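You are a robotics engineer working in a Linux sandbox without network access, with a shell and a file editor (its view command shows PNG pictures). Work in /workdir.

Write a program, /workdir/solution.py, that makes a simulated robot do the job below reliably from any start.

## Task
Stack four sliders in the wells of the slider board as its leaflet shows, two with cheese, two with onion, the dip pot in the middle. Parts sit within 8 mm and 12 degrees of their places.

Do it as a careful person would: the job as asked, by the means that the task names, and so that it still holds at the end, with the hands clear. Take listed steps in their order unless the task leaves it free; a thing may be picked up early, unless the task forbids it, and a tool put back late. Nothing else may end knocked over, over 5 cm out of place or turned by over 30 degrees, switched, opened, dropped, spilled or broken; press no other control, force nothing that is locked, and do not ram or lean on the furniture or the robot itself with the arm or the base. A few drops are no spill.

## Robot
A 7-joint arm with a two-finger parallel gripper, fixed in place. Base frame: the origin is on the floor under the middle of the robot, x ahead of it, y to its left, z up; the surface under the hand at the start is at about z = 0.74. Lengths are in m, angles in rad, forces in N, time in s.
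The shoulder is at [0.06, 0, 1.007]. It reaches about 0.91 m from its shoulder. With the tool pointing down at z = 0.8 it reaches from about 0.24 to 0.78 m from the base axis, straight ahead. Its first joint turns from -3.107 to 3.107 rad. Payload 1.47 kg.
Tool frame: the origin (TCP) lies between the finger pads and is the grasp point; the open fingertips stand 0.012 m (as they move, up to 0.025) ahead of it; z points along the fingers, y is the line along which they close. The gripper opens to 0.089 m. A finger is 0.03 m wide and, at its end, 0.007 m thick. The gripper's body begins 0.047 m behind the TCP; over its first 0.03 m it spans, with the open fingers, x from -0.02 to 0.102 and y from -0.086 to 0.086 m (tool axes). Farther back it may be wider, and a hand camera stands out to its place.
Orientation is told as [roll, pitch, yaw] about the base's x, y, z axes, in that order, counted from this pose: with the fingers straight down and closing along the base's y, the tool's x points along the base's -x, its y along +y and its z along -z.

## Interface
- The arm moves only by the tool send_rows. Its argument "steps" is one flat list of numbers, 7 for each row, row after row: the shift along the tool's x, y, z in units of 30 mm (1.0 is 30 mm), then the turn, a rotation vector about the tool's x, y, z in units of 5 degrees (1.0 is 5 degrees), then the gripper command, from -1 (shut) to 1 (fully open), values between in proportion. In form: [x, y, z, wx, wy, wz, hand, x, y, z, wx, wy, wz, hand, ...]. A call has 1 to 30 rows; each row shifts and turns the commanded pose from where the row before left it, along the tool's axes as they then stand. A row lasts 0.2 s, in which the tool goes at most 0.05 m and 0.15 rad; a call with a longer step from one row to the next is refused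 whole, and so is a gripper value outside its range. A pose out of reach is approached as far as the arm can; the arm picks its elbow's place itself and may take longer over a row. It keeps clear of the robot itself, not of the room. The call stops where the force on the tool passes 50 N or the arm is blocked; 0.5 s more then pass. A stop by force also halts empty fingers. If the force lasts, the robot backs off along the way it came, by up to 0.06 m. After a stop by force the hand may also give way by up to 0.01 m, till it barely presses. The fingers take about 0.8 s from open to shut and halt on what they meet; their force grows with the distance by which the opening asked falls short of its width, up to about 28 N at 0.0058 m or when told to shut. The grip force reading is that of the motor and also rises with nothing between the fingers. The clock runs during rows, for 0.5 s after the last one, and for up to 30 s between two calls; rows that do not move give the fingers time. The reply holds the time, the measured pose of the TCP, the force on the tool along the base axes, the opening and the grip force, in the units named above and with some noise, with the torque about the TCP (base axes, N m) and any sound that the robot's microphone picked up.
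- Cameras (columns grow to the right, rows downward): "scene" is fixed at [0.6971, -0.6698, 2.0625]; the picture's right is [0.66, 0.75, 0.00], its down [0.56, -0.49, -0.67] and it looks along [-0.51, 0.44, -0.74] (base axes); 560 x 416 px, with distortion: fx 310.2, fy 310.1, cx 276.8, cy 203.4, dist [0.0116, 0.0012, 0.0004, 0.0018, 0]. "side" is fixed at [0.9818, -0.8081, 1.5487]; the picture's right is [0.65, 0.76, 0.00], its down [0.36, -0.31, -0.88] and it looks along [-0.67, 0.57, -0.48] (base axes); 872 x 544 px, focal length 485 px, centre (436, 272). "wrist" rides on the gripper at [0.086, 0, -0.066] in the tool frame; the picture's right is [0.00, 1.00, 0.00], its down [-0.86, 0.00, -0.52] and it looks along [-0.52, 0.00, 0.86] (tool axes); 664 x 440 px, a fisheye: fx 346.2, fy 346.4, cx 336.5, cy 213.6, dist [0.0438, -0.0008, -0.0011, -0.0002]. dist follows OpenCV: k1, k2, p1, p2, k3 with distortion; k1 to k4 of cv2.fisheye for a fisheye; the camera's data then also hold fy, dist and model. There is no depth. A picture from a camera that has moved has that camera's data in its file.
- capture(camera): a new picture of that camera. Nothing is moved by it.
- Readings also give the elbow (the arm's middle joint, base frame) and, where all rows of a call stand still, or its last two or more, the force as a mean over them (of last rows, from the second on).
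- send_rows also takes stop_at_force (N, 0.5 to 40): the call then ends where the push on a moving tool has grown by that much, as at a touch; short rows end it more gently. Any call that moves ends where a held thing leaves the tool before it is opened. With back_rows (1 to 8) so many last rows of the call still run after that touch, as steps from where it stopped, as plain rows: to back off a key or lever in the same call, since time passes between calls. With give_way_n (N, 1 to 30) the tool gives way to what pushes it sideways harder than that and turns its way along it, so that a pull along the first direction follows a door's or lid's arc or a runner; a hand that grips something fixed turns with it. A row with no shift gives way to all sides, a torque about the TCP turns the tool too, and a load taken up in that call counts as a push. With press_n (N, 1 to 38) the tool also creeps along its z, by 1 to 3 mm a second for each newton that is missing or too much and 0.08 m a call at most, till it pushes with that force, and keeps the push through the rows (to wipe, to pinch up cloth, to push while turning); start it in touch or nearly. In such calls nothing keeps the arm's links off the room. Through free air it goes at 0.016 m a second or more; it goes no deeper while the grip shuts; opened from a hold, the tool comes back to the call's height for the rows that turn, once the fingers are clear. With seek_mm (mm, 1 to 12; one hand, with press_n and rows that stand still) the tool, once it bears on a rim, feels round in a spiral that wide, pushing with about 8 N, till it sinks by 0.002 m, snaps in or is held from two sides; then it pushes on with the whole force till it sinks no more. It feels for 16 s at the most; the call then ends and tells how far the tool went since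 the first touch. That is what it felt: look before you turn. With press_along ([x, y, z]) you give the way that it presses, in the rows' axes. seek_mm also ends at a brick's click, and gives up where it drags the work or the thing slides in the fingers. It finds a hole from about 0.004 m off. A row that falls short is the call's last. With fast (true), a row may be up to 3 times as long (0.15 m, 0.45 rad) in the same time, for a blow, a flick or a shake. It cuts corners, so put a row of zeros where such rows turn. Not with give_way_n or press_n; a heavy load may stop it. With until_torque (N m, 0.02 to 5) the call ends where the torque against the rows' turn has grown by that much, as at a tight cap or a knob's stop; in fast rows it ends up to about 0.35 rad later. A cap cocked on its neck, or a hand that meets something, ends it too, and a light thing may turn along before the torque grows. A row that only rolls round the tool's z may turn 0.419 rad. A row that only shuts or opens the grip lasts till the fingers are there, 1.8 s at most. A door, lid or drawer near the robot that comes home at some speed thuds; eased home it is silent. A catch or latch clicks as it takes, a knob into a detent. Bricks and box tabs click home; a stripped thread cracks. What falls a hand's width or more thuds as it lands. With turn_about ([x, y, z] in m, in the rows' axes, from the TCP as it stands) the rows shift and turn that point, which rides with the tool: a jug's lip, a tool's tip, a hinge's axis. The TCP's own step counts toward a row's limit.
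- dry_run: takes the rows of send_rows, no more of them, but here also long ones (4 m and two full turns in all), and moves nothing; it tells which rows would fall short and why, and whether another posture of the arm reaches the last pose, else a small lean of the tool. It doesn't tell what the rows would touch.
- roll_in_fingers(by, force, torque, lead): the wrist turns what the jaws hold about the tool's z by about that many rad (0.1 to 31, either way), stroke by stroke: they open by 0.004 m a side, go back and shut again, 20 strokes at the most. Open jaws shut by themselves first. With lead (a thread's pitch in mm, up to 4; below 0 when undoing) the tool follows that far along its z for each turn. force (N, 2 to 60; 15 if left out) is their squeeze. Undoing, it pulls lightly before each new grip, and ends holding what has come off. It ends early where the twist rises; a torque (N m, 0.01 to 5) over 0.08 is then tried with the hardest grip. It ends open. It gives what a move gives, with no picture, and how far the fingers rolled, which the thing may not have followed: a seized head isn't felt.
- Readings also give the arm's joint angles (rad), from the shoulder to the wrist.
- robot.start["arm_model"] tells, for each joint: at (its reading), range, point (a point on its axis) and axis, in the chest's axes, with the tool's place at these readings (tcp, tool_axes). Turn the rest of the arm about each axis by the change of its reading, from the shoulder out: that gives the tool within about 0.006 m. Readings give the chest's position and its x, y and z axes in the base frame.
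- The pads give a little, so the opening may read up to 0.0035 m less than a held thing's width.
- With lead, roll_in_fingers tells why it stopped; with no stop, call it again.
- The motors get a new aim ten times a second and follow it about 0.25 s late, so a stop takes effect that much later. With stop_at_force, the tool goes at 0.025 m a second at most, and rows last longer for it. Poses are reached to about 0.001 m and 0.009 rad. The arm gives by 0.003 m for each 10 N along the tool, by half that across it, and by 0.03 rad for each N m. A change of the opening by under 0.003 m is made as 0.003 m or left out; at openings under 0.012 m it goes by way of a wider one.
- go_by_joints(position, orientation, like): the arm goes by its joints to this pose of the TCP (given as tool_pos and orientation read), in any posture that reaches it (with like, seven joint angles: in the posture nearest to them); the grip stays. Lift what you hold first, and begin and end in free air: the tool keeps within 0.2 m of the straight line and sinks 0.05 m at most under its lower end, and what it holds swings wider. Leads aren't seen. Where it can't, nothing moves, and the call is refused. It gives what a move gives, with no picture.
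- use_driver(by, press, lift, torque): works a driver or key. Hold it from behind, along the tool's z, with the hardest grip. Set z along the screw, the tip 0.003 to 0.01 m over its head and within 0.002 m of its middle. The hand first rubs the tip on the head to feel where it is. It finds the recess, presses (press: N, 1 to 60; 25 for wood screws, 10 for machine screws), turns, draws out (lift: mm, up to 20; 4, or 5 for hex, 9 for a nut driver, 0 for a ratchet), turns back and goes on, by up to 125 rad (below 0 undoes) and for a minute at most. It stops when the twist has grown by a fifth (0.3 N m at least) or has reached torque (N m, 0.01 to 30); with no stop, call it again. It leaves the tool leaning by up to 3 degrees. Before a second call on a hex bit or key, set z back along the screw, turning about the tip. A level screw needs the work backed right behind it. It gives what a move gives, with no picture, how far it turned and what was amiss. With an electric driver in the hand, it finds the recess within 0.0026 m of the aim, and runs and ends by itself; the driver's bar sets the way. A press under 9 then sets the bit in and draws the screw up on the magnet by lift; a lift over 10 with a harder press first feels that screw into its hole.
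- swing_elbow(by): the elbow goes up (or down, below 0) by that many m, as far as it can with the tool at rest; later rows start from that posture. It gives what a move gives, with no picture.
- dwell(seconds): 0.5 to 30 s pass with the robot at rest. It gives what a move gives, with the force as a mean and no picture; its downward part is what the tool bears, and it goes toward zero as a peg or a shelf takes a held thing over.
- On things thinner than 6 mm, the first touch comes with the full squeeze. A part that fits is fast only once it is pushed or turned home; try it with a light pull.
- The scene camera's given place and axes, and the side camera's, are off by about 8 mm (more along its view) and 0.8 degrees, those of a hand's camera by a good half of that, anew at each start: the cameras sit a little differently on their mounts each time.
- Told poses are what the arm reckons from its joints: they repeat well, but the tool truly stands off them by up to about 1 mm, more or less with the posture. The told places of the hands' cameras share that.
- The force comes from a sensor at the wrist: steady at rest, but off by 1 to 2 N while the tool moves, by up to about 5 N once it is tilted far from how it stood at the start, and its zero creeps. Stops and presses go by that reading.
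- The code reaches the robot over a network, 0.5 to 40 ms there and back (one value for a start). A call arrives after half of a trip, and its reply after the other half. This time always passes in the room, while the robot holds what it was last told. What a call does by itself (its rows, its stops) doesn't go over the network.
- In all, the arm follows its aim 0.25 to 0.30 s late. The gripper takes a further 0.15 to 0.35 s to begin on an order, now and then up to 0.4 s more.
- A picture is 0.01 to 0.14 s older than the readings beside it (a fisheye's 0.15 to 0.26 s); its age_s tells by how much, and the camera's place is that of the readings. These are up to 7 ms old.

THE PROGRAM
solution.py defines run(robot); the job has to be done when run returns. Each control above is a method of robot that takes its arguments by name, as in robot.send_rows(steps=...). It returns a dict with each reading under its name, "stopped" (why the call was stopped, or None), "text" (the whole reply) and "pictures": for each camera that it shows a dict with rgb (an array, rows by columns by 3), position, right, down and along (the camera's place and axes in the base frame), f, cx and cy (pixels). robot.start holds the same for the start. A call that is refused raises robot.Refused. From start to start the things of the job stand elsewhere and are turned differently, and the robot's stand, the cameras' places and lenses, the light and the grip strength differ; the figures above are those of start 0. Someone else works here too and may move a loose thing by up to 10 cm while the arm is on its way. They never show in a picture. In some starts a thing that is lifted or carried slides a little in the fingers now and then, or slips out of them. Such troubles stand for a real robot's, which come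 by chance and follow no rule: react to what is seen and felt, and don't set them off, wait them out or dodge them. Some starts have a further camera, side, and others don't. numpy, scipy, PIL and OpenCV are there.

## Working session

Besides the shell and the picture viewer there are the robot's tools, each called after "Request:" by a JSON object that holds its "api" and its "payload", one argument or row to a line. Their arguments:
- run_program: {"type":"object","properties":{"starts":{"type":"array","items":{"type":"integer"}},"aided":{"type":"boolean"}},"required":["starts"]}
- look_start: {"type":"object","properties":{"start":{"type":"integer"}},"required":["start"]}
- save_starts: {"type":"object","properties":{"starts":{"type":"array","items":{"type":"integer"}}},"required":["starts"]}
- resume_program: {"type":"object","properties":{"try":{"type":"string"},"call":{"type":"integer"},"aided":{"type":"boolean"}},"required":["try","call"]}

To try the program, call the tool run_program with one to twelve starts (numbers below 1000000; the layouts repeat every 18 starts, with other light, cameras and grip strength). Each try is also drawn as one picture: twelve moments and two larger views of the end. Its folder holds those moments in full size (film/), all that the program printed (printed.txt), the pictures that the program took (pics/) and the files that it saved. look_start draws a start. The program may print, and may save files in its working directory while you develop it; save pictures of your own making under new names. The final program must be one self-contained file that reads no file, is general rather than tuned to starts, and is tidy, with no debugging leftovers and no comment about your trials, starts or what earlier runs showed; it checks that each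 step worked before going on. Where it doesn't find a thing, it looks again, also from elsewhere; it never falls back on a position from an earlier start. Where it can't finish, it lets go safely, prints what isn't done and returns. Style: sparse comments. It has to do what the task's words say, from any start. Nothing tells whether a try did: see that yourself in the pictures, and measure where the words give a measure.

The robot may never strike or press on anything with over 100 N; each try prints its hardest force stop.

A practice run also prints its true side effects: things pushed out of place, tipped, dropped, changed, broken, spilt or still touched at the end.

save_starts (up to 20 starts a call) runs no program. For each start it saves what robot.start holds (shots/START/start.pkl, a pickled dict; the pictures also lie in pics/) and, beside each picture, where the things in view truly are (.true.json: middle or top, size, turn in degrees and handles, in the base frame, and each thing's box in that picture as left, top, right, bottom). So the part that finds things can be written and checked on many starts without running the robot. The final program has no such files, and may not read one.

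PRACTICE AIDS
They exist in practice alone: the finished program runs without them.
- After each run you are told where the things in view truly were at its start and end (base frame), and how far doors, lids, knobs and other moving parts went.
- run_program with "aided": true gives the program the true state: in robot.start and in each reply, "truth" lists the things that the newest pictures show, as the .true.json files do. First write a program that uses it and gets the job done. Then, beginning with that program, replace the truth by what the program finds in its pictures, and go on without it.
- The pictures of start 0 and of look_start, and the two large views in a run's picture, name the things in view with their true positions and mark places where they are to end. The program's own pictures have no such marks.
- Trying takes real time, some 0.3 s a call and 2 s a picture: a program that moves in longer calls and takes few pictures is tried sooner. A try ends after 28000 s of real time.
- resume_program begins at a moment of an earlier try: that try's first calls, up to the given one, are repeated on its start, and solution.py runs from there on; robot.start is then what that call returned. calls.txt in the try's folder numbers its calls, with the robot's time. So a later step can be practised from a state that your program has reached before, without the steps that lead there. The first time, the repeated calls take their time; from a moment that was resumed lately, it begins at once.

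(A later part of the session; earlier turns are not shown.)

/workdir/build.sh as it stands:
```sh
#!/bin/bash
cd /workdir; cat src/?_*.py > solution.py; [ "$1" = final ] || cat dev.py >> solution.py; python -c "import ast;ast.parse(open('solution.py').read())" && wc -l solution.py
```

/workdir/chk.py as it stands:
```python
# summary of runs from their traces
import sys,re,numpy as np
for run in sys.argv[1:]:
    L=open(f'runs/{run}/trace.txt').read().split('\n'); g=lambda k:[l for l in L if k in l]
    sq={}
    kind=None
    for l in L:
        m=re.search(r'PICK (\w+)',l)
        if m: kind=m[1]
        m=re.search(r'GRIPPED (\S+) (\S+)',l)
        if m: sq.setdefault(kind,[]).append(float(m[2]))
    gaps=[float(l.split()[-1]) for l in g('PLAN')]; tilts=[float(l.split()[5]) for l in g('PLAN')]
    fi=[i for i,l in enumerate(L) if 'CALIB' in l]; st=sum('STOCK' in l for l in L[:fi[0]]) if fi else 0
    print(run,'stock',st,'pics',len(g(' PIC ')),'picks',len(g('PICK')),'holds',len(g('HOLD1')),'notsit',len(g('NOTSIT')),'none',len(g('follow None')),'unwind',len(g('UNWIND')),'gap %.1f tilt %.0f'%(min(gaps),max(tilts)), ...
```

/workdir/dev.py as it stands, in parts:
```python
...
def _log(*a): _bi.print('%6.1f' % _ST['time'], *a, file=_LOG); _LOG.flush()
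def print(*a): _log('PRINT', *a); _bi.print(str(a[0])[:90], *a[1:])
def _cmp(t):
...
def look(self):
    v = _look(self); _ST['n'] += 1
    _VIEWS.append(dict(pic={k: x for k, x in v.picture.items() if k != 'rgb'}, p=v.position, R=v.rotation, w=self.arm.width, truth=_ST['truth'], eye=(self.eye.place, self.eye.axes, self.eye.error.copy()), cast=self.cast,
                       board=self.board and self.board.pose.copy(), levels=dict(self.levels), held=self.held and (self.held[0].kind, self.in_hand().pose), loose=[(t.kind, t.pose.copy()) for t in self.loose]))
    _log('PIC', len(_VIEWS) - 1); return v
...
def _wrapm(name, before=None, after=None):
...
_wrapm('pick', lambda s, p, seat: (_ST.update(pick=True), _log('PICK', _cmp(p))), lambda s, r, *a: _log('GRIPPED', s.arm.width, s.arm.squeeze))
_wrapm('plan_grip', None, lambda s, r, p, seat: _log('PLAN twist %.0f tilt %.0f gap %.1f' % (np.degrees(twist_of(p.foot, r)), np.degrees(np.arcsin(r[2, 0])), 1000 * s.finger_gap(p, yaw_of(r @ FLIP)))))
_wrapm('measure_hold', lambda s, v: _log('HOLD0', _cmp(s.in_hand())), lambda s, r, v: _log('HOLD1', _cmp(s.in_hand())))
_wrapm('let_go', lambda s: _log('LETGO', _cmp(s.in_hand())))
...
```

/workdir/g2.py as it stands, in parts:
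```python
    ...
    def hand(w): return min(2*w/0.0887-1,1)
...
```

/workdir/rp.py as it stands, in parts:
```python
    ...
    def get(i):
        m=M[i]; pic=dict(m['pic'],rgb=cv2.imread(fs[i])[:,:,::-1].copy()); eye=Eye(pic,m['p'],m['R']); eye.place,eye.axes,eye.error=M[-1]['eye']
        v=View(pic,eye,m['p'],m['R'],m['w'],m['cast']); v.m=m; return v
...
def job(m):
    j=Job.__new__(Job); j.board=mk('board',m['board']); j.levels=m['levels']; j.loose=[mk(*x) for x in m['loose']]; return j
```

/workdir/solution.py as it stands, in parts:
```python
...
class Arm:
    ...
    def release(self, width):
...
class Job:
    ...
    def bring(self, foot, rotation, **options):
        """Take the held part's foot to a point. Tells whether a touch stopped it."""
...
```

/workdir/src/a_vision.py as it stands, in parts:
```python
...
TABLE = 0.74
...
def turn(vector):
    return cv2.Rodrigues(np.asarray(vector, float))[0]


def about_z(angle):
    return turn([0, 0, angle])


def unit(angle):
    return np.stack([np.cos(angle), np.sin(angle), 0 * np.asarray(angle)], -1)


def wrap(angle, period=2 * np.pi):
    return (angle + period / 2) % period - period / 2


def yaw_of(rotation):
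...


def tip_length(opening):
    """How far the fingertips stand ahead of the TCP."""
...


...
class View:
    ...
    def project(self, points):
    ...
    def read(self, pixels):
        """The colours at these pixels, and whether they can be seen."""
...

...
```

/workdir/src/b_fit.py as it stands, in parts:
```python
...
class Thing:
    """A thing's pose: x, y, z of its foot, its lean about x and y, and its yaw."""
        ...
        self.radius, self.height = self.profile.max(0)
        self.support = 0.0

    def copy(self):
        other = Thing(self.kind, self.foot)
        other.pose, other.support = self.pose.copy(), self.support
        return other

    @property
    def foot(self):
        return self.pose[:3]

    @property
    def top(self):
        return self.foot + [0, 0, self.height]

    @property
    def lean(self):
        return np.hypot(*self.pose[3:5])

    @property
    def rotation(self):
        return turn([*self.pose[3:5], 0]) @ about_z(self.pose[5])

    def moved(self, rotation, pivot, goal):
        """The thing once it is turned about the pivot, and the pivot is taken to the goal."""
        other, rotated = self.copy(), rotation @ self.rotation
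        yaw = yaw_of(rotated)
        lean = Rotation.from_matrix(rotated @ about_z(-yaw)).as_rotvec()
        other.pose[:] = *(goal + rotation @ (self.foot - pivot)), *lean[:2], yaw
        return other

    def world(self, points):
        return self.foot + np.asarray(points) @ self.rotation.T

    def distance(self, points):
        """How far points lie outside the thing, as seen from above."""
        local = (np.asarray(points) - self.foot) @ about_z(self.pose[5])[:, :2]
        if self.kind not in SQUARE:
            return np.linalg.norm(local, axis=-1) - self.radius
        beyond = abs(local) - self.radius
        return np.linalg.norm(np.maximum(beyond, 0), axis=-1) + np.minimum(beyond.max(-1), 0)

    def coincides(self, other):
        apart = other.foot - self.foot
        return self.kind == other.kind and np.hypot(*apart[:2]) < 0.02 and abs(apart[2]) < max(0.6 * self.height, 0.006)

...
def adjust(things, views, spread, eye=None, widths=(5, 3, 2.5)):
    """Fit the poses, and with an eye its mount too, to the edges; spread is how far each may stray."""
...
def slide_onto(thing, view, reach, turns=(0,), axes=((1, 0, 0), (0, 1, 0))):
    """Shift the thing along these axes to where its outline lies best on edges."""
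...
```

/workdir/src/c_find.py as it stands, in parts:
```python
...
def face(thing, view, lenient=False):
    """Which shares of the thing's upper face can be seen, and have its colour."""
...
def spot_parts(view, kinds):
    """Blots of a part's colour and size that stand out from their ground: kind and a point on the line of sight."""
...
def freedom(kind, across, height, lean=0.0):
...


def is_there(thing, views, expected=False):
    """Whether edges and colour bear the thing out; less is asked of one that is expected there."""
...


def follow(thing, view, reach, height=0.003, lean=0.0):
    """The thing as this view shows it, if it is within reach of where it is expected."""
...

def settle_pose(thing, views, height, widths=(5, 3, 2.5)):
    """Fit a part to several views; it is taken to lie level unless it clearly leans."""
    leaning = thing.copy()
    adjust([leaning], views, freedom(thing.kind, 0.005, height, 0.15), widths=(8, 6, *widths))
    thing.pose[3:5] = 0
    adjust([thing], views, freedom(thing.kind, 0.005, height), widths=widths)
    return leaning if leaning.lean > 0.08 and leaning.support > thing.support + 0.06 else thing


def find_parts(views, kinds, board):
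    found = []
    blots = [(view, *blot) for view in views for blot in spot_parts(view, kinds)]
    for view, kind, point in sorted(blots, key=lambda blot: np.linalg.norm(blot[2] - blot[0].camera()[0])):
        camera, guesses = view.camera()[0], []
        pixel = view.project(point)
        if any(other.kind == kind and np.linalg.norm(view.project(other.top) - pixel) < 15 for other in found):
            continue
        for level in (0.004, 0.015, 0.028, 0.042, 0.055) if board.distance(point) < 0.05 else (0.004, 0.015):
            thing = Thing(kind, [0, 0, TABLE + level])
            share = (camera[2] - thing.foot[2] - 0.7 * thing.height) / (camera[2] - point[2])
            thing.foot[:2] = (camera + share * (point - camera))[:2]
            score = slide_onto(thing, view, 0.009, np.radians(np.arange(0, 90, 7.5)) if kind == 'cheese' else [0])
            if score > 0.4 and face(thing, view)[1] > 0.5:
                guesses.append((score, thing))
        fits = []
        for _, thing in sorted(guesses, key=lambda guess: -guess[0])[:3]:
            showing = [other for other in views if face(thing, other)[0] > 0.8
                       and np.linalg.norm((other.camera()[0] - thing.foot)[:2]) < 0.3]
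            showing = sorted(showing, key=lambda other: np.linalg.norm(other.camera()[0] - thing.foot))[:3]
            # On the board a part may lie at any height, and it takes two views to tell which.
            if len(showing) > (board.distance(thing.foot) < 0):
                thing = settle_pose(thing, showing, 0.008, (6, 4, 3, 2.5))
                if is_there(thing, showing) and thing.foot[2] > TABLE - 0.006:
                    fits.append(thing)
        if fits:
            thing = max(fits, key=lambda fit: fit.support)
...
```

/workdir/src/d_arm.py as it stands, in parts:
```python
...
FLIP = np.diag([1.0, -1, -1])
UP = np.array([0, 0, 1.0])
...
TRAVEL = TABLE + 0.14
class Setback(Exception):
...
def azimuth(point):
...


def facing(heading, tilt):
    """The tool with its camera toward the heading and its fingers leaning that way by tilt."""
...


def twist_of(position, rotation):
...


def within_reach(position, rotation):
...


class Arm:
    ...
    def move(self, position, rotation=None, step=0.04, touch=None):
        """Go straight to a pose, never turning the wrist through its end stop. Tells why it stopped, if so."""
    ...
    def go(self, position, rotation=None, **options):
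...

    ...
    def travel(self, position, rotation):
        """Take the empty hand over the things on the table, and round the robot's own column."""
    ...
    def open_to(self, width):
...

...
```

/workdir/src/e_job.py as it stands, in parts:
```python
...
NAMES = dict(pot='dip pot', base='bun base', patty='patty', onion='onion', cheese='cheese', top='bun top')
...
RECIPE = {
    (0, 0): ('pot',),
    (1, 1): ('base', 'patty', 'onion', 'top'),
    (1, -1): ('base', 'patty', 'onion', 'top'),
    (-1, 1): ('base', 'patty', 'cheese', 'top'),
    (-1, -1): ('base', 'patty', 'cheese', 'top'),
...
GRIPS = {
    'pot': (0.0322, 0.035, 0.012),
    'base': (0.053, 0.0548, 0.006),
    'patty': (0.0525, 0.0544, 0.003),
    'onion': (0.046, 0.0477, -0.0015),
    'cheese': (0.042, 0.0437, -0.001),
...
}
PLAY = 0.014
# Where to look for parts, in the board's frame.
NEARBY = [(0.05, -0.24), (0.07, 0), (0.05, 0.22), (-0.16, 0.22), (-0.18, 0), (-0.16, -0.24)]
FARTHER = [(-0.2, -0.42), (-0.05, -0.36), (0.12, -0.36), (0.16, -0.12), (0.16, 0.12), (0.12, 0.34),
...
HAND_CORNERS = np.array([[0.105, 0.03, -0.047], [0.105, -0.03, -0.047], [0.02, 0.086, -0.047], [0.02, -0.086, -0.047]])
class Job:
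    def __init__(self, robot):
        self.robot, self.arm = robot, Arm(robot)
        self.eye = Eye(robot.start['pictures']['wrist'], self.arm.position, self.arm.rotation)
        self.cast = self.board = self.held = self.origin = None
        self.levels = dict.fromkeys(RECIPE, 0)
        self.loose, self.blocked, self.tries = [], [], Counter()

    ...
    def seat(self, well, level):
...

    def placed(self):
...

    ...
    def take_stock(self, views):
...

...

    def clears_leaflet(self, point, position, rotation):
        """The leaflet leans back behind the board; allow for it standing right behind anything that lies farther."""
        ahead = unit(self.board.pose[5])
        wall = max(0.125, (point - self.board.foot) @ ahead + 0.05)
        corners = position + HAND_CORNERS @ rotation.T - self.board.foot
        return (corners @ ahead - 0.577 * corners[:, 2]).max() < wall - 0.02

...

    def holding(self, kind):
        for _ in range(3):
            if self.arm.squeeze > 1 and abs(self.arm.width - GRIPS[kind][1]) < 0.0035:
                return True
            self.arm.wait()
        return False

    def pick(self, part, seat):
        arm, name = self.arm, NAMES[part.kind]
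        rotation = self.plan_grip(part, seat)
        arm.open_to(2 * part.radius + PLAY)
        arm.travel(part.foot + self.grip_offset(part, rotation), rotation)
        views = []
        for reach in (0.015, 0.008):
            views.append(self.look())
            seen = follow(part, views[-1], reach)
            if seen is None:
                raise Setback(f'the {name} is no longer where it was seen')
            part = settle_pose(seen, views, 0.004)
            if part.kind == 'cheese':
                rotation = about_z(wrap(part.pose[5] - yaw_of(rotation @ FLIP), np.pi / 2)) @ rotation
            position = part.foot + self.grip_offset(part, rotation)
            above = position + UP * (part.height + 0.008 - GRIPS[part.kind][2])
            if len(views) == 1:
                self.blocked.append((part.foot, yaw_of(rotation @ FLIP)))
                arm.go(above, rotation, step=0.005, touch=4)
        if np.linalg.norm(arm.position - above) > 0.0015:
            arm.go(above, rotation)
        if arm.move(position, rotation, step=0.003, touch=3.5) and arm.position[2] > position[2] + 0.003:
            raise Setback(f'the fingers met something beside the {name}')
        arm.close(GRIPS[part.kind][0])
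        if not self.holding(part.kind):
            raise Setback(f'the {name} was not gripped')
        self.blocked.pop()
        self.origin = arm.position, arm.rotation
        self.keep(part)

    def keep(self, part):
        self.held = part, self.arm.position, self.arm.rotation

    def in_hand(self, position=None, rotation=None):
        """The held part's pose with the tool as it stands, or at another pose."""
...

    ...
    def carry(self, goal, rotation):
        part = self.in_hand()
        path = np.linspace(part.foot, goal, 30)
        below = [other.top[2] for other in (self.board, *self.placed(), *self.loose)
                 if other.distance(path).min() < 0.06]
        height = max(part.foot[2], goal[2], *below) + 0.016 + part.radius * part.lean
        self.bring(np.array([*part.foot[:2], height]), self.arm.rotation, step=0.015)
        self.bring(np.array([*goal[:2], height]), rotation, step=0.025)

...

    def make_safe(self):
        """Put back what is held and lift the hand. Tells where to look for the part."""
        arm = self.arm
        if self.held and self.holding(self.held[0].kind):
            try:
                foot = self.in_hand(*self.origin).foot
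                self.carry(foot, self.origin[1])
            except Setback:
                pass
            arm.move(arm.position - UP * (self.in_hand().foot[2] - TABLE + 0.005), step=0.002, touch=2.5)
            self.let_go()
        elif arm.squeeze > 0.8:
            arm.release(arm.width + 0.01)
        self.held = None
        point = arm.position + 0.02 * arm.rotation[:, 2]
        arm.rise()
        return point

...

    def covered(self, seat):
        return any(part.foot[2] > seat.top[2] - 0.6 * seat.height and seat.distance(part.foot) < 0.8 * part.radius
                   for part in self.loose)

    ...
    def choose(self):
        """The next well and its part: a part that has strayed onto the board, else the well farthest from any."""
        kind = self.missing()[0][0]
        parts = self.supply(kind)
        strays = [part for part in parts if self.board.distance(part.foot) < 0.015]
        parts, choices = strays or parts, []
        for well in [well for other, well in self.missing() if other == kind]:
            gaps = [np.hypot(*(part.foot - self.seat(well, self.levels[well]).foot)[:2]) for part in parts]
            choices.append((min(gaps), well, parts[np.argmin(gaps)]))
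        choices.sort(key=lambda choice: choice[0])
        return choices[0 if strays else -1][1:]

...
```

View /workdir/v/a.png

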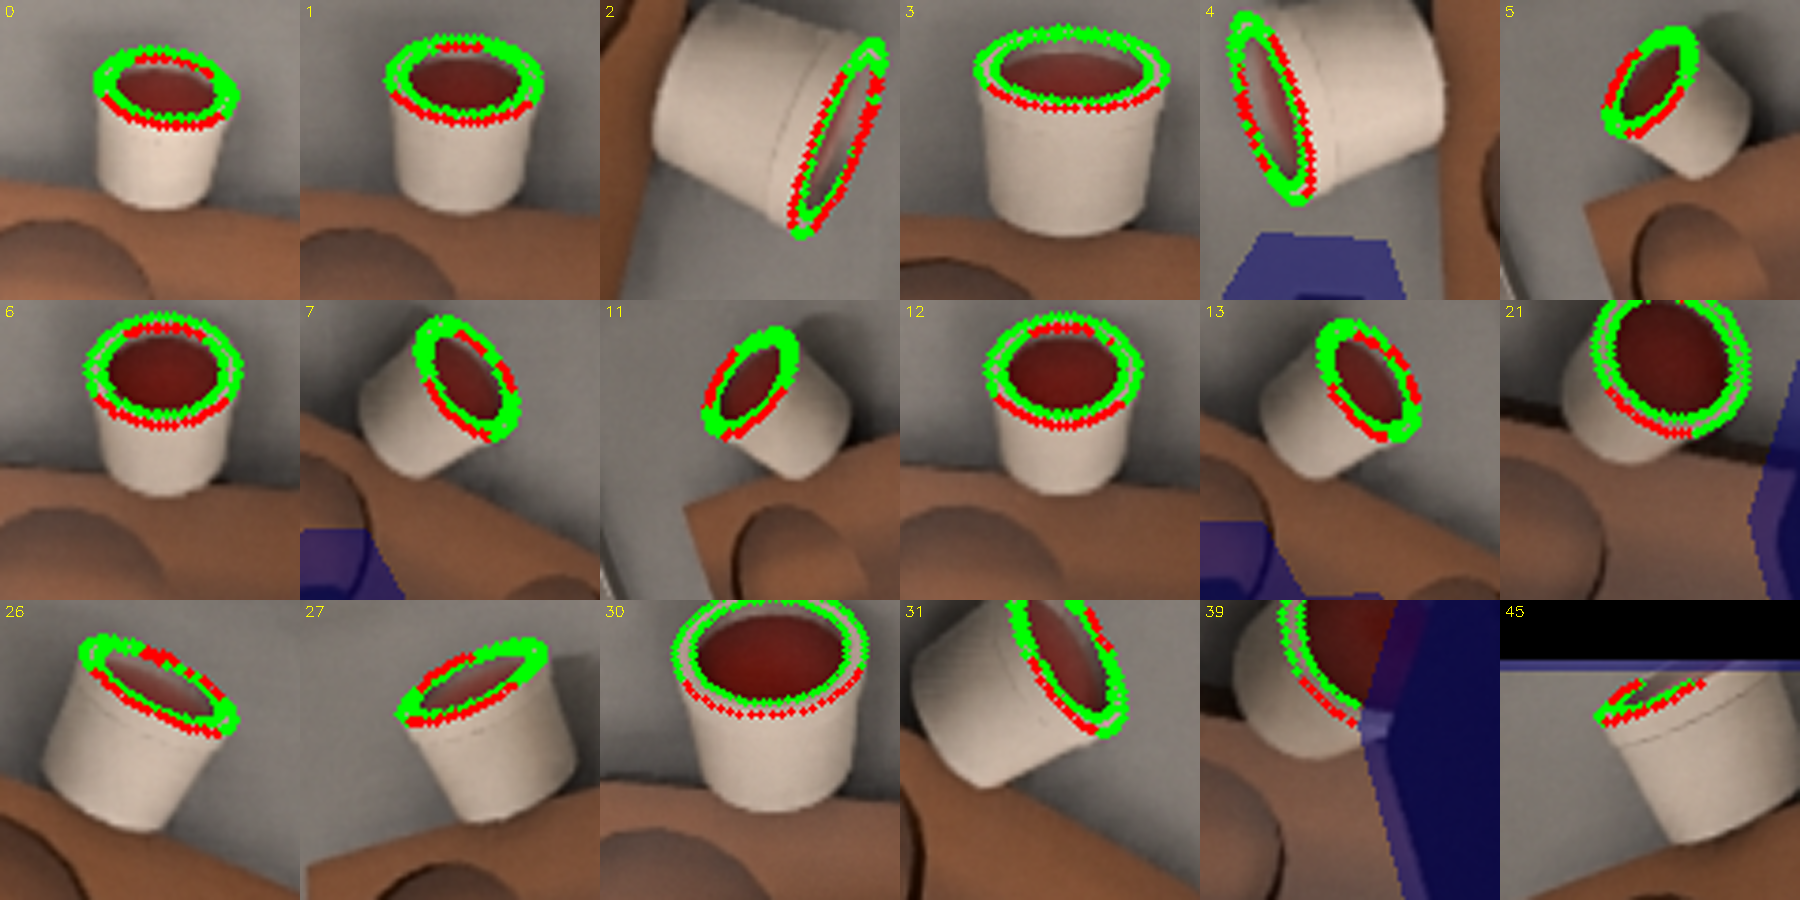

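```bash
cd /workdir && cp -r src bak/src_031 && python - <<'E'
def sub(p,old,new,count=1):
    s=open(p).read(); assert old in s,(p,old); open(p,'w').write(s.replace(old,new,count))
def between(p,a,b,new):
    s=open(p).read(); i=s.index(a); j=s.index(b,i); open(p,'w').write(s[:i]+new+s[j:])
B='src/b_fit.py'; C='src/c_find.py'; J='src/e_job.py'
between(B,"    @property\n    def top(self):","    def moved(",'''    @property
    def middle(self):
        return self.foot + self.tilt[:, 2] * self.height / 2

    @property
    def top(self):
        return self.foot + self.tilt[:, 2] * self.height

    @property
    def peak(self):
        return self.top[2] + self.radius * np.sin(self.lean)

    @property
    def lean(self):
        return np.hypot(*self.pose[3:5])

    @property
    def tilt(self):
        return turn([*self.pose[3:5], 0])

    @property
    def rotation(self):
        return self.tilt @ about_z(self.pose[5])

''')
sub(B,"local = (np.asarray(points) - self.foot) @ about_z","local = (np.asarray(points) - self.middle) @ about_z")
sub(B,"apart = other.foot - self.foot","apart = other.middle - self.middle")

between(C,"def settle_pose(","def find_parts","""def settle_pose(thing, views, height, widths=(5, 3, 2.5)):
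    \"\"\"Fit a part to several views; it is taken to lie level unless it clearly leans.\"\"\"
    leaning = thing.copy()
    adjust([leaning], views, freedom(thing.kind, 0.005, height, 0.15), widths=(8, 6, *widths))
    level = Thing(thing.kind, thing.top - [0, 0, thing.height], thing.pose[5])
    adjust([level], views, freedom(thing.kind, 0.005, height), widths=widths)
    return leaning if leaning.lean > 0.08 and leaning.support > level.support + 0.06 else level


def fit_blot(kind, point, view, views, board, leans, count):
    \"\"\"The part that best explains a blot, of those tried along its line of sight; or None.\"\"\"
    camera, guesses, fits = view.camera()[0], [], []
    for level in (0.004, 0.015, 0.028, 0.042, 0.055) if board.distance(point) < 0.05 else (0.004, 0.015):
        for lean in leans:
            thing = Thing(kind, [0, 0, TABLE + level])
            thing.pose[3:5] = lean[:2]
            upper = thing.world([0, 0, 0.7 * thing.height])
            thing.foot[:] += camera + (point - camera) * (camera[2] - upper[2]) / (camera[2] - point[2]) - upper
            turns = np.radians(np.arange(0, 90, 15 if thing.lean else 7.5)) if kind == 'cheese' else [0]
            score = slide_onto(thing, view, 0.009, turns)
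            if score > 0.4 and face(thing, view)[1] > 0.5:
                guesses.append((score, thing))
    for _, thing in sorted(guesses, key=lambda guess: -guess[0])[:count]:
        showing = [other for other in views if face(thing, other)[0] > 0.8
                   and np.linalg.norm((other.camera()[0] - thing.foot)[:2]) < 0.3]
        showing = sorted(showing, key=lambda other: np.linalg.norm(other.camera()[0] - thing.foot))[:3]
        # On the board a part may lie at any height, and it takes two views to tell which.
        if len(showing) > (board.distance(thing.foot) < 0 or thing.lean > 0):
            thing = settle_pose(thing, showing, 0.008, (6, 4, 3, 2.5))
            if is_there(thing, showing) and thing.foot[2] - 0.8 * thing.radius * thing.lean > TABLE - 0.006:
                fits.append(thing)
    return max(fits, key=lambda fit: fit.support, default=None)


""")
s=open(C).read(); s=s[:s.index("def find_parts")]+'''def find_parts(views, kinds, board):
    found = []
    blots = [(view, *blot) for view in views for blot in spot_parts(view, kinds)]
    blots.sort(key=lambda blot: np.linalg.norm(blot[2] - blot[0].camera()[0]))
    leaning = [lean * unit(angle) for lean in (0.35, 0.7) for angle in np.arange(8) * np.pi / 4]
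    for leans, count, within in (([np.zeros(2)], 3, 1), (leaning, 10, 0.05)):
        for view, kind, point in blots:
            known = [view.project(other.top) for other in found if other.kind == kind]
            if board.distance(point) > within or any(np.linalg.norm(at - view.project(point)) < 15 for at in known):
                continue
            thing = fit_blot(kind, point, view, views, board, leans, count)
            if thing and not any(map(thing.coincides, found)):
                found.append(thing)
    return found
'''; open(C,'w').write(s)

sub(J,"self.cast = self.board = self.held = self.origin = None","self.cast = self.board = self.held = None")
sub(J,"self.loose, self.blocked, self.tries = [], [], Counter()","self.loose, self.vacated, self.attempts, self.tries = [], [], [], Counter()")
between(J,"    def clears_leaflet(","    def holding(",'''    def can_work(self, point, position, rotation):
        """Whether the tool, working on a point, is within its reach and clear of the leaflet behind the board."""
        if rotation[2, 0] < -0.02 or rotation[2, 2] > -np.cos(STEEPEST):
            return False
        ahead = unit(self.board.pose[5])
        wall = max(0.125, (point - self.board.foot) @ ahead + 0.05)
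        corners = position + HAND_CORNERS @ rotation.T - self.board.foot
        return ((corners @ ahead - 0.577 * corners[:, 2]).max() < wall - 0.02 and within_reach(position, rotation)
                and within_reach(np.array([*position[:2], TRAVEL]), rotation))

    def grip_pose(self, part, grip):
        """The tool's pose on a part, from its rotation on a level one: the pads meet it near their lower corner."""
        _, width, height = GRIPS[part.kind]
        tip, rotation = tip_length(width), part.tilt @ grip
        tips = np.array([[x, y, tip] for x in (-0.015, 0.015) for y in (-width / 2 - 0.007, width / 2 + 0.007)])
        offset = -grip @ [-np.clip(0.02 * grip[2, 0], -0.006, 0.006), 0, tip - 0.004]
        offset[2] = height - (tips @ grip[2]).min()
        position = part.foot + part.tilt @ offset
        sunk = self.board.foot[2] + 0.0007 - position[2] - (tips @ rotation[2]).min()
        return position + UP * max(sunk, 0), rotation

    def finger_gap(self, part, position, rotation):
        side, tip = part.radius + PLAY / 2, tip_length(GRIPS[part.kind][1])
        spots = [[x, sign * (side + y), tip - z] for x in (-0.015, 0, 0.015) for sign in (-1, 1)
                 for y, z in ((0, 0), (0.008, 0), (0.015, 0.01), (0.03, 0.04))]
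        spots = position + np.vstack([spots, HAND_CORNERS]) @ rotation.T
        others = [other for other in (self.board, *self.placed(), *self.loose)
                  if not part.coincides(other) and other.peak > part.foot[2] + 0.003]
        return min([np.maximum(other.distance(spots), spots[:, 2] - other.peak).min() for other in others] + [1])

    def plan_grip(self, part, seat):
        """The grip with the most room, the least twist and the least tilt, and whether it can seat the part."""
        radial, options = azimuth(part.foot), []
        headings = radial + np.radians(np.arange(-90, 91, 7.5))
        if part.kind == 'cheese':
            headings = radial + wrap(part.pose[5] - radial + np.array([0, np.pi / 2]), np.pi)
        for heading in headings:
            for tilt in np.radians(np.arange(-40, 80, 2) if part.lean else np.arange(0, 40, 2)):
                grip = facing(heading, tilt)
                position, rotation = self.grip_pose(part, grip)
                if not self.can_work(part.foot, position, rotation):
                    continue
                seats = self.can_work(seat.foot, *self.grip_pose(seat, facing(seat.pose[5], tilt)))
                if seats or part.lean:
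                    cost = 0.5 * abs(heading - radial) + 2 * abs(tilt) + 25 * rotation[2, 1] ** 2 + 2 * (not seats)
                    cost += 400 * max(0.006 - self.finger_gap(part, position, rotation), 0)
                    cost += sum(1.5 * np.cos(heading - failed) ** 4 for place, failed in self.attempts
                                if np.linalg.norm(place - part.foot) < 0.01)
                    options.append((cost, grip, seats))
                if seats:
                    break
        if not options:
            raise Setback(f'the {NAMES[part.kind]} is out of reach')
        return min(options, key=lambda option: option[0])[1:]

''')
between(J,"    def pick(self","    def keep(",'''    def hover(self, part, grip):
        position, rotation = self.grip_pose(part, grip)
        return position + part.tilt[:, 2] * (part.height + 0.008 - GRIPS[part.kind][2]), rotation

    def approach(self, part, seat):
        """Look at the part from above, then from close by; if it leans otherwise than thought, plan anew."""
        views, planned, close = [], None, False
        self.arm.open_to(2 * part.radius + PLAY)
        for _ in range(7):
            if planned is None or np.linalg.norm(part.pose[3:5] - planned.pose[3:5]) > 0.07:
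                (grip, seats), planned, close = self.plan_grip(part, seat), part, False
                self.arm.travel(*self.hover(part, grip))
            elif close:
                return part, grip, seats
            else:
                close = True
                if stopped := self.arm.move(*self.hover(part, grip), step=0.005, touch=4):
                    self.attempts.append((part.foot, yaw_of(grip @ FLIP)))
                    raise Setback(f'the arm was held up ({stopped})')
            views.append(self.look())
            seen = follow(part, views[-1], 0.008 if close else 0.015)
            if seen is None:
                raise Setback(f'the {NAMES[part.kind]} is no longer where it was seen')
            part = settle_pose(seen, views, 0.004)
            if part.kind == 'cheese':
                grip = about_z(wrap(part.pose[5] - yaw_of(grip @ FLIP), np.pi / 2)) @ grip
        raise Setback(f'it is unclear how the {NAMES[part.kind]} lies')

    def pick(self, part, seat):
        arm, name = self.arm, NAMES[part.kind]
        part, grip, seats = self.approach(part, seat)
        self.attempts.append((part.foot, yaw_of(grip @ FLIP)))
        above, rotation = self.hover(part, grip)
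        if np.linalg.norm(arm.position - above) > 0.0015:
            arm.go(above, rotation)
        position, rotation = self.grip_pose(part, grip)
        if arm.move(position, rotation, step=0.003, touch=3.5) and arm.position[2] > position[2] + 0.003:
            raise Setback(f'the fingers met something beside the {name}')
        arm.close(GRIPS[part.kind][0])
        if not self.holding(part.kind):
            raise Setback(f'the {name} was not gripped')
        self.keep(part)
        if not part.lean and part.foot[2] < TABLE + 0.012 and self.board.distance(part.foot) > 0:
            self.vacated.append(part.foot)
        if not seats:
            raise Setback(f'the {name} leans too far and has to be set down first')

''')
sub(J,"below = [other.top[2] for other in","below = [other.peak for other in")
between(J,"    def make_safe(","            except Setback:\n                pass",'''    def resting_place(self):
        """A free place for the held part, and the tool's rotation that rights it as far as it can."""
        part = self.in_hand()
        places = sorted(self.vacated, key=lambda foot: np.linalg.norm(foot - part.foot))
        places += [self.seat(well, 0).foot for well in RECIPE if not self.levels[well]]
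        places = [foot for foot in places if all(other.distance(foot) > part.radius + 0.01 for other in self.loose)]
        for share in np.linspace(1, 0, 11):
            righted = turn([*-share * part.pose[3:5], 0]) @ self.arm.rotation
            for foot in places:
                rotation = about_z(azimuth(foot) - yaw_of(righted @ FLIP)) @ righted
                if self.can_work(foot, foot - self.in_hand(np.zeros(3), rotation).foot, rotation):
                    return foot, rotation
        raise Setback('there is no free place')

    def make_safe(self):
        """Set down what is held and lift the hand. Tells where to look for the part."""
        arm = self.arm
        if self.held and self.holding(self.held[0].kind):
            try:
                self.carry(*self.resting_place())
''')
sub(J,"PLAY = 0.014\n","PLAY = 0.014\nSTEEPEST = 0.68\n")
sub(J,"""        strays = [part for part in parts if self.board.distance(part.foot) < 0.015]
""","""        parts = [part for part in parts if not self.covered(part)] or parts
        strays = [part for part in parts if self.board.distance(part.foot) < 0.015]
""")
sub(J,"""    def covered(self, seat):
        return any(part.foot[2] > seat.top[2] - 0.6 * seat.height and seat.distance(part.foot) < 0.8 * part.radius
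""","""    def covered(self, thing):
        return any(part.foot[2] > thing.top[2] - 0.6 * thing.height and thing.distance(part.foot) < 0.8 * part.radius
""")
D='dev.py'
between(D,"_wrapm('plan_grip'","_wrapm('measure_hold'","""def _plog(s, r, p, seat):
    pos, R = s.grip_pose(p, r[0])
    _log('PLAN twist %.0f tilt %.0f rel %.0f roll %.0f seats %s gap %.1f' % (np.degrees(twist_of(p.foot, R)), np.degrees(np.arcsin(R[2, 0])), np.degrees(np.arcsin(r[0][2, 0])), np.degrees(np.arcsin(R[2, 1])), r[1], 1000 * s.finger_gap(p, pos, R)))
_wrapm('plan_grip', None, _plog)
_wrapm('resting_place', None, lambda s, r: _log('REST', r[0].round(3), 'lean %.0f' % np.degrees(s.in_hand(np.zeros(3), r[1]).lean)))
""")
E
./build.sh; export OMP_NUM_THREADS=1; cat > t8.py <<'E'
from rp import *
import time
run='034_start216'; M,get=views(run)
for pics in ([5,6,7,8,9,10],[0,1],[1,3],[3,6],[1,7],[0,5]):
    j=job(M[12]); j.loose=[]; t0=time.time(); j.take_stock([get(i) for i in pics])
    print(pics,[(t.kind,(t.middle*1000).round().tolist(),round(np.degrees(t.lean)),round(t.support,2)) for t in j.loose if t.kind=='pot' or t.lean], len(j.loose),time.time()-t0)
E
python t8.py
```

```text
1196 solution.py
[5, 6, 7, 8, 9, 10] [('pot', [513.0, 562.0, 762.0], 42, np.float64(0.74))] 17 13.556861877441406
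[0, 1] [] 11 3.4178900718688965
[1, 3] [] 10 3.9685564041137695
[3, 6] [('pot', [513.0, 562.0, 764.0], 42, np.float64(0.77))] 9 4.537819147109985
[1, 7] [('pot', [513.0, 563.0, 763.0], 42, np.float64(0.74))] 12 3.9021925926208496
[0, 5] [('pot', [513.0, 562.0, 763.0], 43, np.float64(0.7))] 14 4.894506931304932
```

```bash
cd /workdir && cat >> dev.py <<'E'
_DROP = float('DROPRATE'); _rng = np.random.default_rng()
_place = Job.place
def _dropping_place(self, well):
    part = self.in_hand(); seat = self.seat(well, self.levels[well]); n = self.tries[well, self.levels[well]]
    if n == 1 and _rng.random() < (_DROP if part.kind != 'pot' else min(2 * _DROP, 1)):
        path = np.linspace(part.foot, seat.foot, 200); d = self.board.distance(path)
        u = _rng.random()
        k = np.argmin(abs(d - _rng.uniform(-0.005, 0.9 * part.radius))) if u < 0.4 else _rng.integers(0, 200) if u < 0.7 else _rng.integers(0, 90)
        below = [o.peak for o in (self.board, *self.placed(), *self.loose) if o.distance(path).min() < 0.06]
        h = max(part.foot[2], seat.foot[2], *below) + 0.016
        self.bring(np.array([*part.foot[:2], h]), self.arm.rotation, step=0.015)
        self.bring(np.array([*path[k, :2], h]), self.arm.rotation, step=0.025)
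        _log('DROP', part.kind, path[k].round(3), 'd %.0f' % (1000 * d[k]), 'h %.3f' % h)
        self.arm.release(self.arm.width + 0.007)
        raise Setback('DROP')
    _place(self, well)
if _DROP: Job.place = _dropping_place
E
sed -i "s/def print(\*a): _log('PRINT', \*a); _bi.print(str(a\[0\])\[:90\], \*a\[1:\])/def print(*a): _log('PRINT', *a); 'DROP' in a[0] or _bi.print(str(a[0])[:90], *a[1:])/" dev.py
cat > build.sh <<'E'
#!/bin/bash
cd /workdir; cat src/?_*.py > solution.py; [ "$1" = final ] || sed "s/DROPRATE/${1:-0}/" dev.py >> solution.py; python -c "import ast;ast.parse(open('solution.py').read())" && wc -l solution.py
E
sed -i "s/    gaps=\[float(l.split()\[-1\]) for l in g('PLAN')\]/    gaps=[float(l.split()[-1]) for l in g('PLAN')]/" chk.py; ./build.sh
cat > ev3.sh <<'E'
#!/bin/bash
# events of a run
grep -E "PICK|PLAN|settle_pose|follow None|GRIPPED|PRINT|DROP|REST|LETGO|NOTSIT|Error|File" runs/$1/trace.txt | cut -c1-${2:-130}
E
chmod +x ev3.sh
```

```text
1213 solution.py
```

Request:
{"api": "resume_program", "payload": {
  "try": "031_start216",
  "call": 62,
  "aided": true
}}

```text
start 216: the program ran to its end; ended at 185 s after 72 calls; force stops 0; side effects: none; picture: runs/035_start216/film.png
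truly, at the start (base frame, m): slider board middle [0.455, 0.466, 0.748], turned -46.0 degrees; dip pot middle [0.524, 0.59, 0.755], turned -137.0 degrees; bun base middle [0.215, 0.48, 0.752], turned 138.0 degrees; grilled patty middle [0.417, 0.209, 0.751], turned 136.0 degrees; cheese square middle [0.477, 0.151, 0.751], turned -44.0 degrees; bun top middle [0.167, 0.568, 0.756], turned -107.0 degrees; bun base middle [0.271, 0.542, 0.752], turned -152.0 degrees; grilled patty middle [0.475, 0.269, 0.751], turned 171.0 degrees; cheese square middle [0.535, 0.21, 0.751], turned -38.0 degrees; bun top middle [0.247, 0.383, 0.752], turned 52.0 degrees; bun base middle [0.326, 0.604, 0.752], turned -82.0 degrees; grilled patty middle [0.344, 0.345, 0.747], turned -94.0 degrees; onion slice middle [0.593, 0.269, 0.752], turned -32.0 degrees; bun top middle [0.263, 0.66, 0.756], turned -122.0 degrees; bun base middle [0.381, 0.665, 0.752], turned -12.0 degrees; grilled patty middle [0.597, 0.381, 0.751], turned -51.0 degrees
truly, at the end (base frame, m): slider board middle [0.455, 0.466, 0.748], turned -46.0 degrees; dip pot middle [0.454, 0.466, 0.767], turned -141.0 degrees; bun base middle [0.215, 0.48, 0.752], turned 138.0 degrees; grilled patty middle [0.417, 0.209, 0.751], turned 136.0 degrees; cheese square middle [0.477, 0.151, 0.751], turned -44.0 degrees; bun top middle [0.167, 0.568, 0.756], turned -107.0 degrees; bun base middle [0.271, 0.542, 0.752], turned -152.0 degrees; grilled patty middle [0.475, 0.269, 0.751], turned 171.0 degrees; cheese square middle [0.535, 0.21, 0.751], turned -38.0 degrees; bun top middle [0.247, 0.383, 0.752], turned 52.0 degrees; bun base middle [0.326, 0.604, 0.752], turned -82.0 degrees; grilled patty middle [0.344, 0.345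, 0.747], turned -94.0 degrees; onion slice middle [0.593, 0.269, 0.752], turned -32.0 degrees; bun top middle [0.263, 0.66, 0.756], turned -122.0 degrees; bun base middle [0.381, 0.665, 0.752], turned -12.0 degrees; grilled patty middle [0.597, 0.381, 0.751], turned -51.0 degrees
Trying again: the dip pot leans too far and has to be set down first.
Stopping: DEV END.
Not done: 4 x bun base, 4 x patty, 2 x onion, 2 x cheese, 4 x bun top
```

Request:
{"api": "resume_program", "payload": {
  "try": "031_start222",
  "call": 467,
  "aided": true
}}

```text
start 222: the program ran to its end; ended at 675 s after 64 calls; force stops 0; side effects: none; picture: runs/036_start222/film.png
truly, at the start (base frame, m): slider board middle [0.344, 0.529, 0.748], turned -56.0 degrees; dip pot middle [0.215, 0.383, 0.755], turned -48.0 degrees; bun base middle [0.174, 0.469, 0.748], turned -16.0 degrees; grilled patty middle [0.284, 0.346, 0.747], turned 12.0 degrees; cheese square middle [0.449, 0.251, 0.751], turned -43.0 degrees; bun top middle [0.043, 0.582, 0.756], turned 135.0 degrees; bun base middle [0.161, 0.58, 0.752], turned -155.0 degrees; grilled patty middle [0.445, 0.369, 0.751], turned 172.0 degrees; cheese square middle [0.506, 0.311, 0.751], turned -37.0 degrees; bun top middle [0.103, 0.64, 0.756], turned -175.0 degrees; bun base middle [0.416, 0.669, 0.748], turned 132.0 degrees; grilled patty middle [0.502, 0.429, 0.751], turned -153.0 degrees; onion slice middle [0.563, 0.372, 0.752], turned -31.0 degrees; bun top middle [0.162, 0.698, 0.756], turned -125.0 degrees; bun base middle [0.28, 0.696, 0.752], turned -15.0 degrees; grilled patty middle [0.558, 0.49, 0.751], turned -118.0 degrees
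truly, at the end (base frame, m): slider board middle [0.344, 0.529, 0.748], turned -56.0 degrees; dip pot middle [0.344, 0.529, 0.767], turned -82.0 degrees; bun base middle [0.331, 0.457, 0.76], turned -57.0 degrees; grilled patty middle [0.272, 0.543, 0.775], turned -11.0 degrees; cheese square middle [0.449, 0.251, 0.751], turned -43.0 degrees; bun top middle [0.043, 0.582, 0.756], turned 135.0 degrees; bun base middle [0.271, 0.543, 0.76], turned 159.0 degrees; grilled patty middle [0.331, 0.457, 0.775], turned 162.0 degrees; cheese square middle [0.506, 0.311, 0.751], turned -37.0 degrees; bun top middle [0.103, 0.64, 0.756], turned -175.0 degrees; bun base middle [0.417, 0.515, 0.76], turned 89.0 degrees; grilled patty middle [0.356, 0.601, 0.775], turned -157.0 degrees; onion slice middle [0.563, 0.372, 0.752], turned -31.0 degrees; bun top middle [0.162, 0.698, 0.756], turned -125.0 degrees; bun base middle [0.358, 0.602, 0.76], turned -54.0 degrees; grilled patty middle [0.415, 0.515, 0.775], turned -120.0 degrees
Stopping: DEV END.
Not done: 2 x onion, 2 x cheese, 4 x bun top
```

```bash
cd /workdir && ./ev3.sh 035_start216; ./ev3.sh 036_start222; ./build.sh 0.7
```

```text
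 121.2 PICK pot [505.7, 555.4, 749.9] lean 42.7 sup 0.73 ERR [1.2, -0.6, -0.0] tilt 43
 121.2 PLAN twist -8 tilt 17 rel 60 roll -0 seats False gap 11.9
 139.0 settle_pose pot [520.0, 568.3, 742.1] lean 0.0 sup 0.83 ERR [8.0, 5.3, -3.9] tilt 43
 139.0 PLAN twist -7 tilt 12 rel 12 roll 0 seats True gap 14.4
 140.9 settle_pose pot [519.9, 568.3, 741.5] lean 0.0 sup 0.82 ERR [7.9, 5.3, -4.5] tilt 43
 145.6 settle_pose pot [512.8, 562.5, 743.7] lean 17.8 sup 0.80 ERR [4.4, 2.4, -3.0] tilt 43
 145.6 PLAN twist -8 tilt 16 rel 34 roll -1 seats True gap 12.9
 148.8 settle_pose pot [506.6, 555.5, 749.6] lean 40.7 sup 0.86 ERR [1.7, -0.7, -0.0] tilt 43
 148.8 PLAN twist -7 tilt 17 rel 58 roll 0 seats False gap 12.0
 151.7 settle_pose pot [506.2, 555.0, 750.7] lean 42.9 sup 0.86 ERR [1.5, -0.9, 0.6] tilt 43
 156.5 settle_pose pot [506.3, 554.9, 750.7] lean 43.0 sup 0.87 ERR [1.6, -0.9, 0.6] tilt 43
 162.7 PRINT Trying again: the dip pot leans too far and has to be set down first.
 162.7 REST [0.456 0.466 0.752] lean 22
 169.3 LETGO pot [456.2, 466.5, 757.9] lean 21.7 sup 0.87 ERR [0.7, -0.2, 0.9] tilt 22
 185.2 PRINT Stopping: DEV END.
 185.2 PRINT Not done: 4 x bun base, 4 x patty, 2 x onion, 2 x cheese, 4 x bun top
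 625.0 PICK patty [528.1, 495.4, 745.9] lean 0.0 sup 0.93 ERR [0.1, -0.6, -1.1] tilt 6
 625.0 PLAN twist 0 tilt 16 rel 16 roll 0 seats True gap 22.1
 639.7 settle_pose patty [528.7, 496.4, 747.6] lean 0.0 sup 0.94 ERR [0.7, 0.4, 0.6] tilt 6
 645.7 settle_pose patty [528.2, 496.7, 747.6] lean 6.0 sup 0.92 ERR [0.8, 0.3, 0.5] tilt 6
 645.7 PLAN twist -1 tilt 17 rel 18 roll -6 seats True gap 23.7
 649.1 settle_pose patty [528.2, 496.7, 747.6] lean 6.4 sup 0.93 ERR [0.8, 0.2, 0.6] tilt 6
 654.3 settle_pose patty [528.2, 496.7, 747.7] lean 6.7 sup 0.93 ERR [0.8, 0.3, 0.6] tilt 6
 660.1 GRIPPED 0.0542 5.0
 669.4 LETGO patty [415.8, 515.3, 768.3] lean 0.2 sup 0.83 ERR [0.8, 0.3, 0.3] tilt 1
 675.4 PRINT Stopping: DEV END.
 675.4 PRINT Not done: 2 x onion, 2 x cheese, 4 x bun top
1213 solution.py
```

Request:
{"api": "run_program", "payload": {
  "starts": [0,3,6,9],
  "aided": true
}}

```text
start 0: the program ran to its end; ended at 1037 s after 799 calls; force stops 0; side effects: none; picture: runs/037_start0/film.png
truly, at the start (base frame, m): slider board middle [0.455, 0.466, 0.748], turned -46.0 degrees; dip pot middle [0.524, 0.59, 0.755], turned -137.0 degrees; bun base middle [0.215, 0.48, 0.752], turned 138.0 degrees; grilled patty middle [0.417, 0.209, 0.751], turned 136.0 degrees; cheese square middle [0.477, 0.151, 0.751], turned -44.0 degrees; bun top middle [0.167, 0.568, 0.756], turned -107.0 degrees; bun base middle [0.271, 0.542, 0.752], turned -152.0 degrees; grilled patty middle [0.475, 0.269, 0.751], turned 171.0 degrees; cheese square middle [0.535, 0.21, 0.751], turned -38.0 degrees; bun top middle [0.247, 0.383, 0.752], turned 52.0 degrees; bun base middle [0.326, 0.604, 0.752], turned -82.0 degrees; grilled patty middle [0.344, 0.345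, 0.747], turned -94.0 degrees; onion slice middle [0.593, 0.269, 0.752], turned -32.0 degrees; bun top middle [0.263, 0.66, 0.756], turned -122.0 degrees; bun base middle [0.381, 0.665, 0.752], turned -12.0 degrees; grilled patty middle [0.597, 0.381, 0.751], turned -51.0 degrees
truly, at the end (base frame, m): slider board middle [0.466, 0.525, 0.748], turned -46.0 degrees; dip pot middle [0.466, 0.524, 0.767], turned -147.0 degrees; bun base middle [0.393, 0.527, 0.76], turned 110.0 degrees; grilled patty middle [0.466, 0.453, 0.775], turned 135.0 degrees; cheese square middle [0.393, 0.526, 0.784], turned -46.0 degrees; bun top middle [0.468, 0.599, 0.801], turned -142.0 degrees; bun base middle [0.467, 0.599, 0.76], turned 130.0 degrees; grilled patty middle [0.539, 0.524, 0.775], turned -177.0 degrees; cheese square middle [0.464, 0.45, 0.784], turned -46.0 degrees; bun top middle [0.465, 0.451, 0.799], turned 32.0 degrees; bun base middle [0.466, 0.452, 0.76], turned -89.0 degrees; grilled patty middle [0.467, 0.598, 0.775], turned -100.0 degrees; onion slice middle [0.539, 0.524, 0.785], turned -14.0 degrees; bun top middle [0.54, 0.524, 0.801], turned -150.0 degrees; bun base middle [0.539, 0.525, 0.76], turned -32.0 degrees; grilled patty middle [0.391, 0.525, 0.775], turned 28.0 degrees
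Stopping: no bun top was found.
Not done: 1 x bun top

start 3: the program ran to its end; ended at 1338 s after 1054 calls; force stops 0; side effects: none; picture: runs/037_start3/film.png
truly, at the start (base frame, m): slider board middle [0.332, 0.435, 0.748], turned -141.0 degrees; dip pot middle [0.157, 0.32, 0.755], turned -54.0 degrees; bun base middle [0.066, 0.419, 0.752], turned 133.0 degrees; grilled patty middle [0.512, 0.164, 0.747], turned 137.0 degrees; cheese square middle [0.379, 0.138, 0.751], turned -45.0 degrees; bun top middle [0.009, 0.48, 0.756], turned 133.0 degrees; bun base middle [0.127, 0.475, 0.752], turned -157.0 degrees; grilled patty middle [0.32, 0.192, 0.751], turned 143.0 degrees; cheese square middle [0.437, 0.197, 0.751], turned -39.0 degrees; bun top middle [0.07, 0.537, 0.756], turned -177.0 degrees; bun base middle [0.188, 0.531, 0.752], turned -87.0 degrees; grilled patty middle [0.253, 0.288, 0.747], turned -115.0 degrees; onion slice middle [0.496, 0.256, 0.752], turned -33.0 degrees; bun top middle [0.13, 0.593, 0.756], turned -127.0 degrees; bun base middle [0.248, 0.588, 0.752], turned -17.0 degrees; grilled patty middle [0.431, 0.3, 0.751], turned -53.0 degrees
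truly, at the end (base frame, m): slider board middle [0.332, 0.435, 0.748], turned -141.0 degrees; dip pot middle [0.332, 0.435, 0.767], turned -76.0 degrees; bun base middle [0.335, 0.506, 0.797], turned 124.0 degrees; grilled patty middle [0.324, 0.363, 0.775], turned 157.0 degrees; cheese square middle [0.325, 0.362, 0.784], turned 39.0 degrees; bun top middle [0.337, 0.508, 0.836], turned 111.0 degrees; bun base middle [0.324, 0.363, 0.76], turned 160.0 degrees; grilled patty middle [0.336, 0.507, 0.811], turned 125.0 degrees; cheese square middle [0.338, 0.507, 0.821], turned -63.0 degrees; bun top middle [0.325, 0.362, 0.799], turned 141.0 degrees; bun base middle [0.406, 0.428, 0.76], turned -125.0 degrees; grilled patty middle [0.403, 0.429, 0.775], turned 155.0 degrees; onion slice middle [0.405, 0.429, 0.785], turned -24.0 degrees; bun top middle [0.404, 0.429, 0.801], turned -172.0 degrees; bun base middle [0.339, 0.508, 0.76], turned -82.0 degrees; grilled patty middle [0.338, 0.508, 0.775], turned -142.0 degrees
Trying again: the onion leans too far and has to be set down first.
Trying again: the bun top is no longer where it was seen.
Stopping: no bun top was found.
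Not done: 1 x bun top

start 6: the program ran to its end; ended at 225 s after 173 calls; force stops 0; side effects: none; picture: runs/037_start6/film.png
truly, at the start (base frame, m): slider board middle [0.344, 0.529, 0.748], turned -56.0 degrees; dip pot middle [0.215, 0.383, 0.755], turned -48.0 degrees; bun base middle [0.174, 0.469, 0.748], turned -16.0 degrees; grilled patty middle [0.284, 0.346, 0.747], turned 12.0 degrees; cheese square middle [0.449, 0.251, 0.751], turned -43.0 degrees; bun top middle [0.043, 0.582, 0.756], turned 135.0 degrees; bun base middle [0.161, 0.58, 0.752], turned -155.0 degrees; grilled patty middle [0.445, 0.369, 0.751], turned 172.0 degrees; cheese square middle [0.506, 0.311, 0.751], turned -37.0 degrees; bun top middle [0.103, 0.64, 0.756], turned -175.0 degrees; bun base middle [0.416, 0.669, 0.748], turned 132.0 degrees; grilled patty middle [0.502, 0.429, 0.751], turned -153.0 degrees; onion slice middle [0.563, 0.372, 0.752], turned -31.0 degrees; bun top middle [0.162, 0.698, 0.756], turned -125.0 degrees; bun base middle [0.28, 0.696, 0.752], turned -15.0 degrees; grilled patty middle [0.558, 0.49, 0.751], turned -118.0 degrees
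truly, at the end (base frame, m): slider board middle [0.344, 0.529, 0.748], turned -56.0 degrees; dip pot middle [0.249, 0.438, 0.757], turned -62.0 degrees; bun base middle [0.174, 0.469, 0.748], turned -16.0 degrees; grilled patty middle [0.284, 0.346, 0.747], turned 12.0 degrees; cheese square middle [0.449, 0.251, 0.751], turned -43.0 degrees; bun top middle [0.043, 0.582, 0.756], turned 135.0 degrees; bun base middle [0.161, 0.58, 0.752], turned -155.0 degrees; grilled patty middle [0.445, 0.369, 0.751], turned 172.0 degrees; cheese square middle [0.506, 0.311, 0.751], turned -37.0 degrees; bun top middle [0.103, 0.64, 0.756], turned -175.0 degrees; bun base middle [0.416, 0.669, 0.748], turned 132.0 degrees; grilled patty middle [0.502, 0.429, 0.751], turned -153.0 degrees; onion slice middle [0.563, 0.372, 0.752], turned -31.0 degrees; bun top middle [0.162, 0.698, 0.756], turned -125.0 degrees; bun base middle [0.28, 0.696, 0.752], turned -15.0 degrees; grilled patty middle [0.558, 0.49, 0.751], turned -118.0 degrees
Stopping: no dip pot was found.
Not done: 1 x dip pot, 4 x bun base, 4 x patty, 2 x onion, 2 x cheese, 4 x bun top

start 9: the program ran to its end; ended at 1033 s after 751 calls; force stops 0; side effects: none; picture: runs/037_start9/film.png
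truly, at the start (base frame, m): slider board middle [0.451, 0.493, 0.748], turned 132.0 degrees; dip pot middle [0.274, 0.406, 0.755], turned -12.0 degrees; bun base middle [0.18, 0.45, 0.752], turned 136.0 degrees; grilled patty middle [0.48, 0.257, 0.751], turned 80.0 degrees; cheese square middle [0.497, 0.167, 0.751], turned -46.0 degrees; bun top middle [0.12, 0.509, 0.756], turned 136.0 degrees; bun base middle [0.238, 0.51, 0.752], turned -154.0 degrees; grilled patty middle [0.321, 0.331, 0.747], turned -175.0 degrees; cheese square middle [0.557, 0.225, 0.751], turned -40.0 degrees; bun top middle [0.178, 0.568, 0.756], turned -174.0 degrees; bun base middle [0.296, 0.569, 0.752], turned -84.0 degrees; grilled patty middle [0.559, 0.343, 0.751], turned -156.0 degrees; onion slice middle [0.617, 0.283, 0.752], turned -34.0 degrees; bun top middle [0.236, 0.628, 0.756], turned -124.0 degrees; bun base middle [0.354, 0.628, 0.752], turned -14.0 degrees; grilled patty middle [0.618, 0.401, 0.751], turned -121.0 degrees
truly, at the end (base frame, m): slider board middle [0.451, 0.493, 0.748], turned 132.0 degrees; dip pot middle [0.45, 0.493, 0.767], turned -33.0 degrees; bun base middle [0.377, 0.498, 0.76], turned 102.0 degrees; grilled patty middle [0.446, 0.42, 0.775], turned 150.0 degrees; cheese square middle [0.446, 0.42, 0.784], turned 42.0 degrees; bun top middle [0.378, 0.497, 0.799], turned -155.0 degrees; bun base middle [0.446, 0.419, 0.76], turned 169.0 degrees; grilled patty middle [0.378, 0.498, 0.775], turned 172.0 degrees; cheese square middle [0.378, 0.498, 0.784], turned -49.0 degrees; bun top middle [0.455, 0.567, 0.801], turned 101.0 degrees; bun base middle [0.525, 0.489, 0.76], turned -118.0 degrees; grilled patty middle [0.524, 0.49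, 0.775], turned -149.0 degrees; onion slice middle [0.455, 0.567, 0.785], turned -20.0 degrees; bun top middle [0.446, 0.419, 0.799], turned -157.0 degrees; bun base middle [0.455, 0.567, 0.76], turned -97.0 degrees; grilled patty middle [0.455, 0.566, 0.775], turned -122.0 degrees
Trying again: the onion leans too far and has to be set down first.
Done: four sliders and the dip pot are on the board.
```

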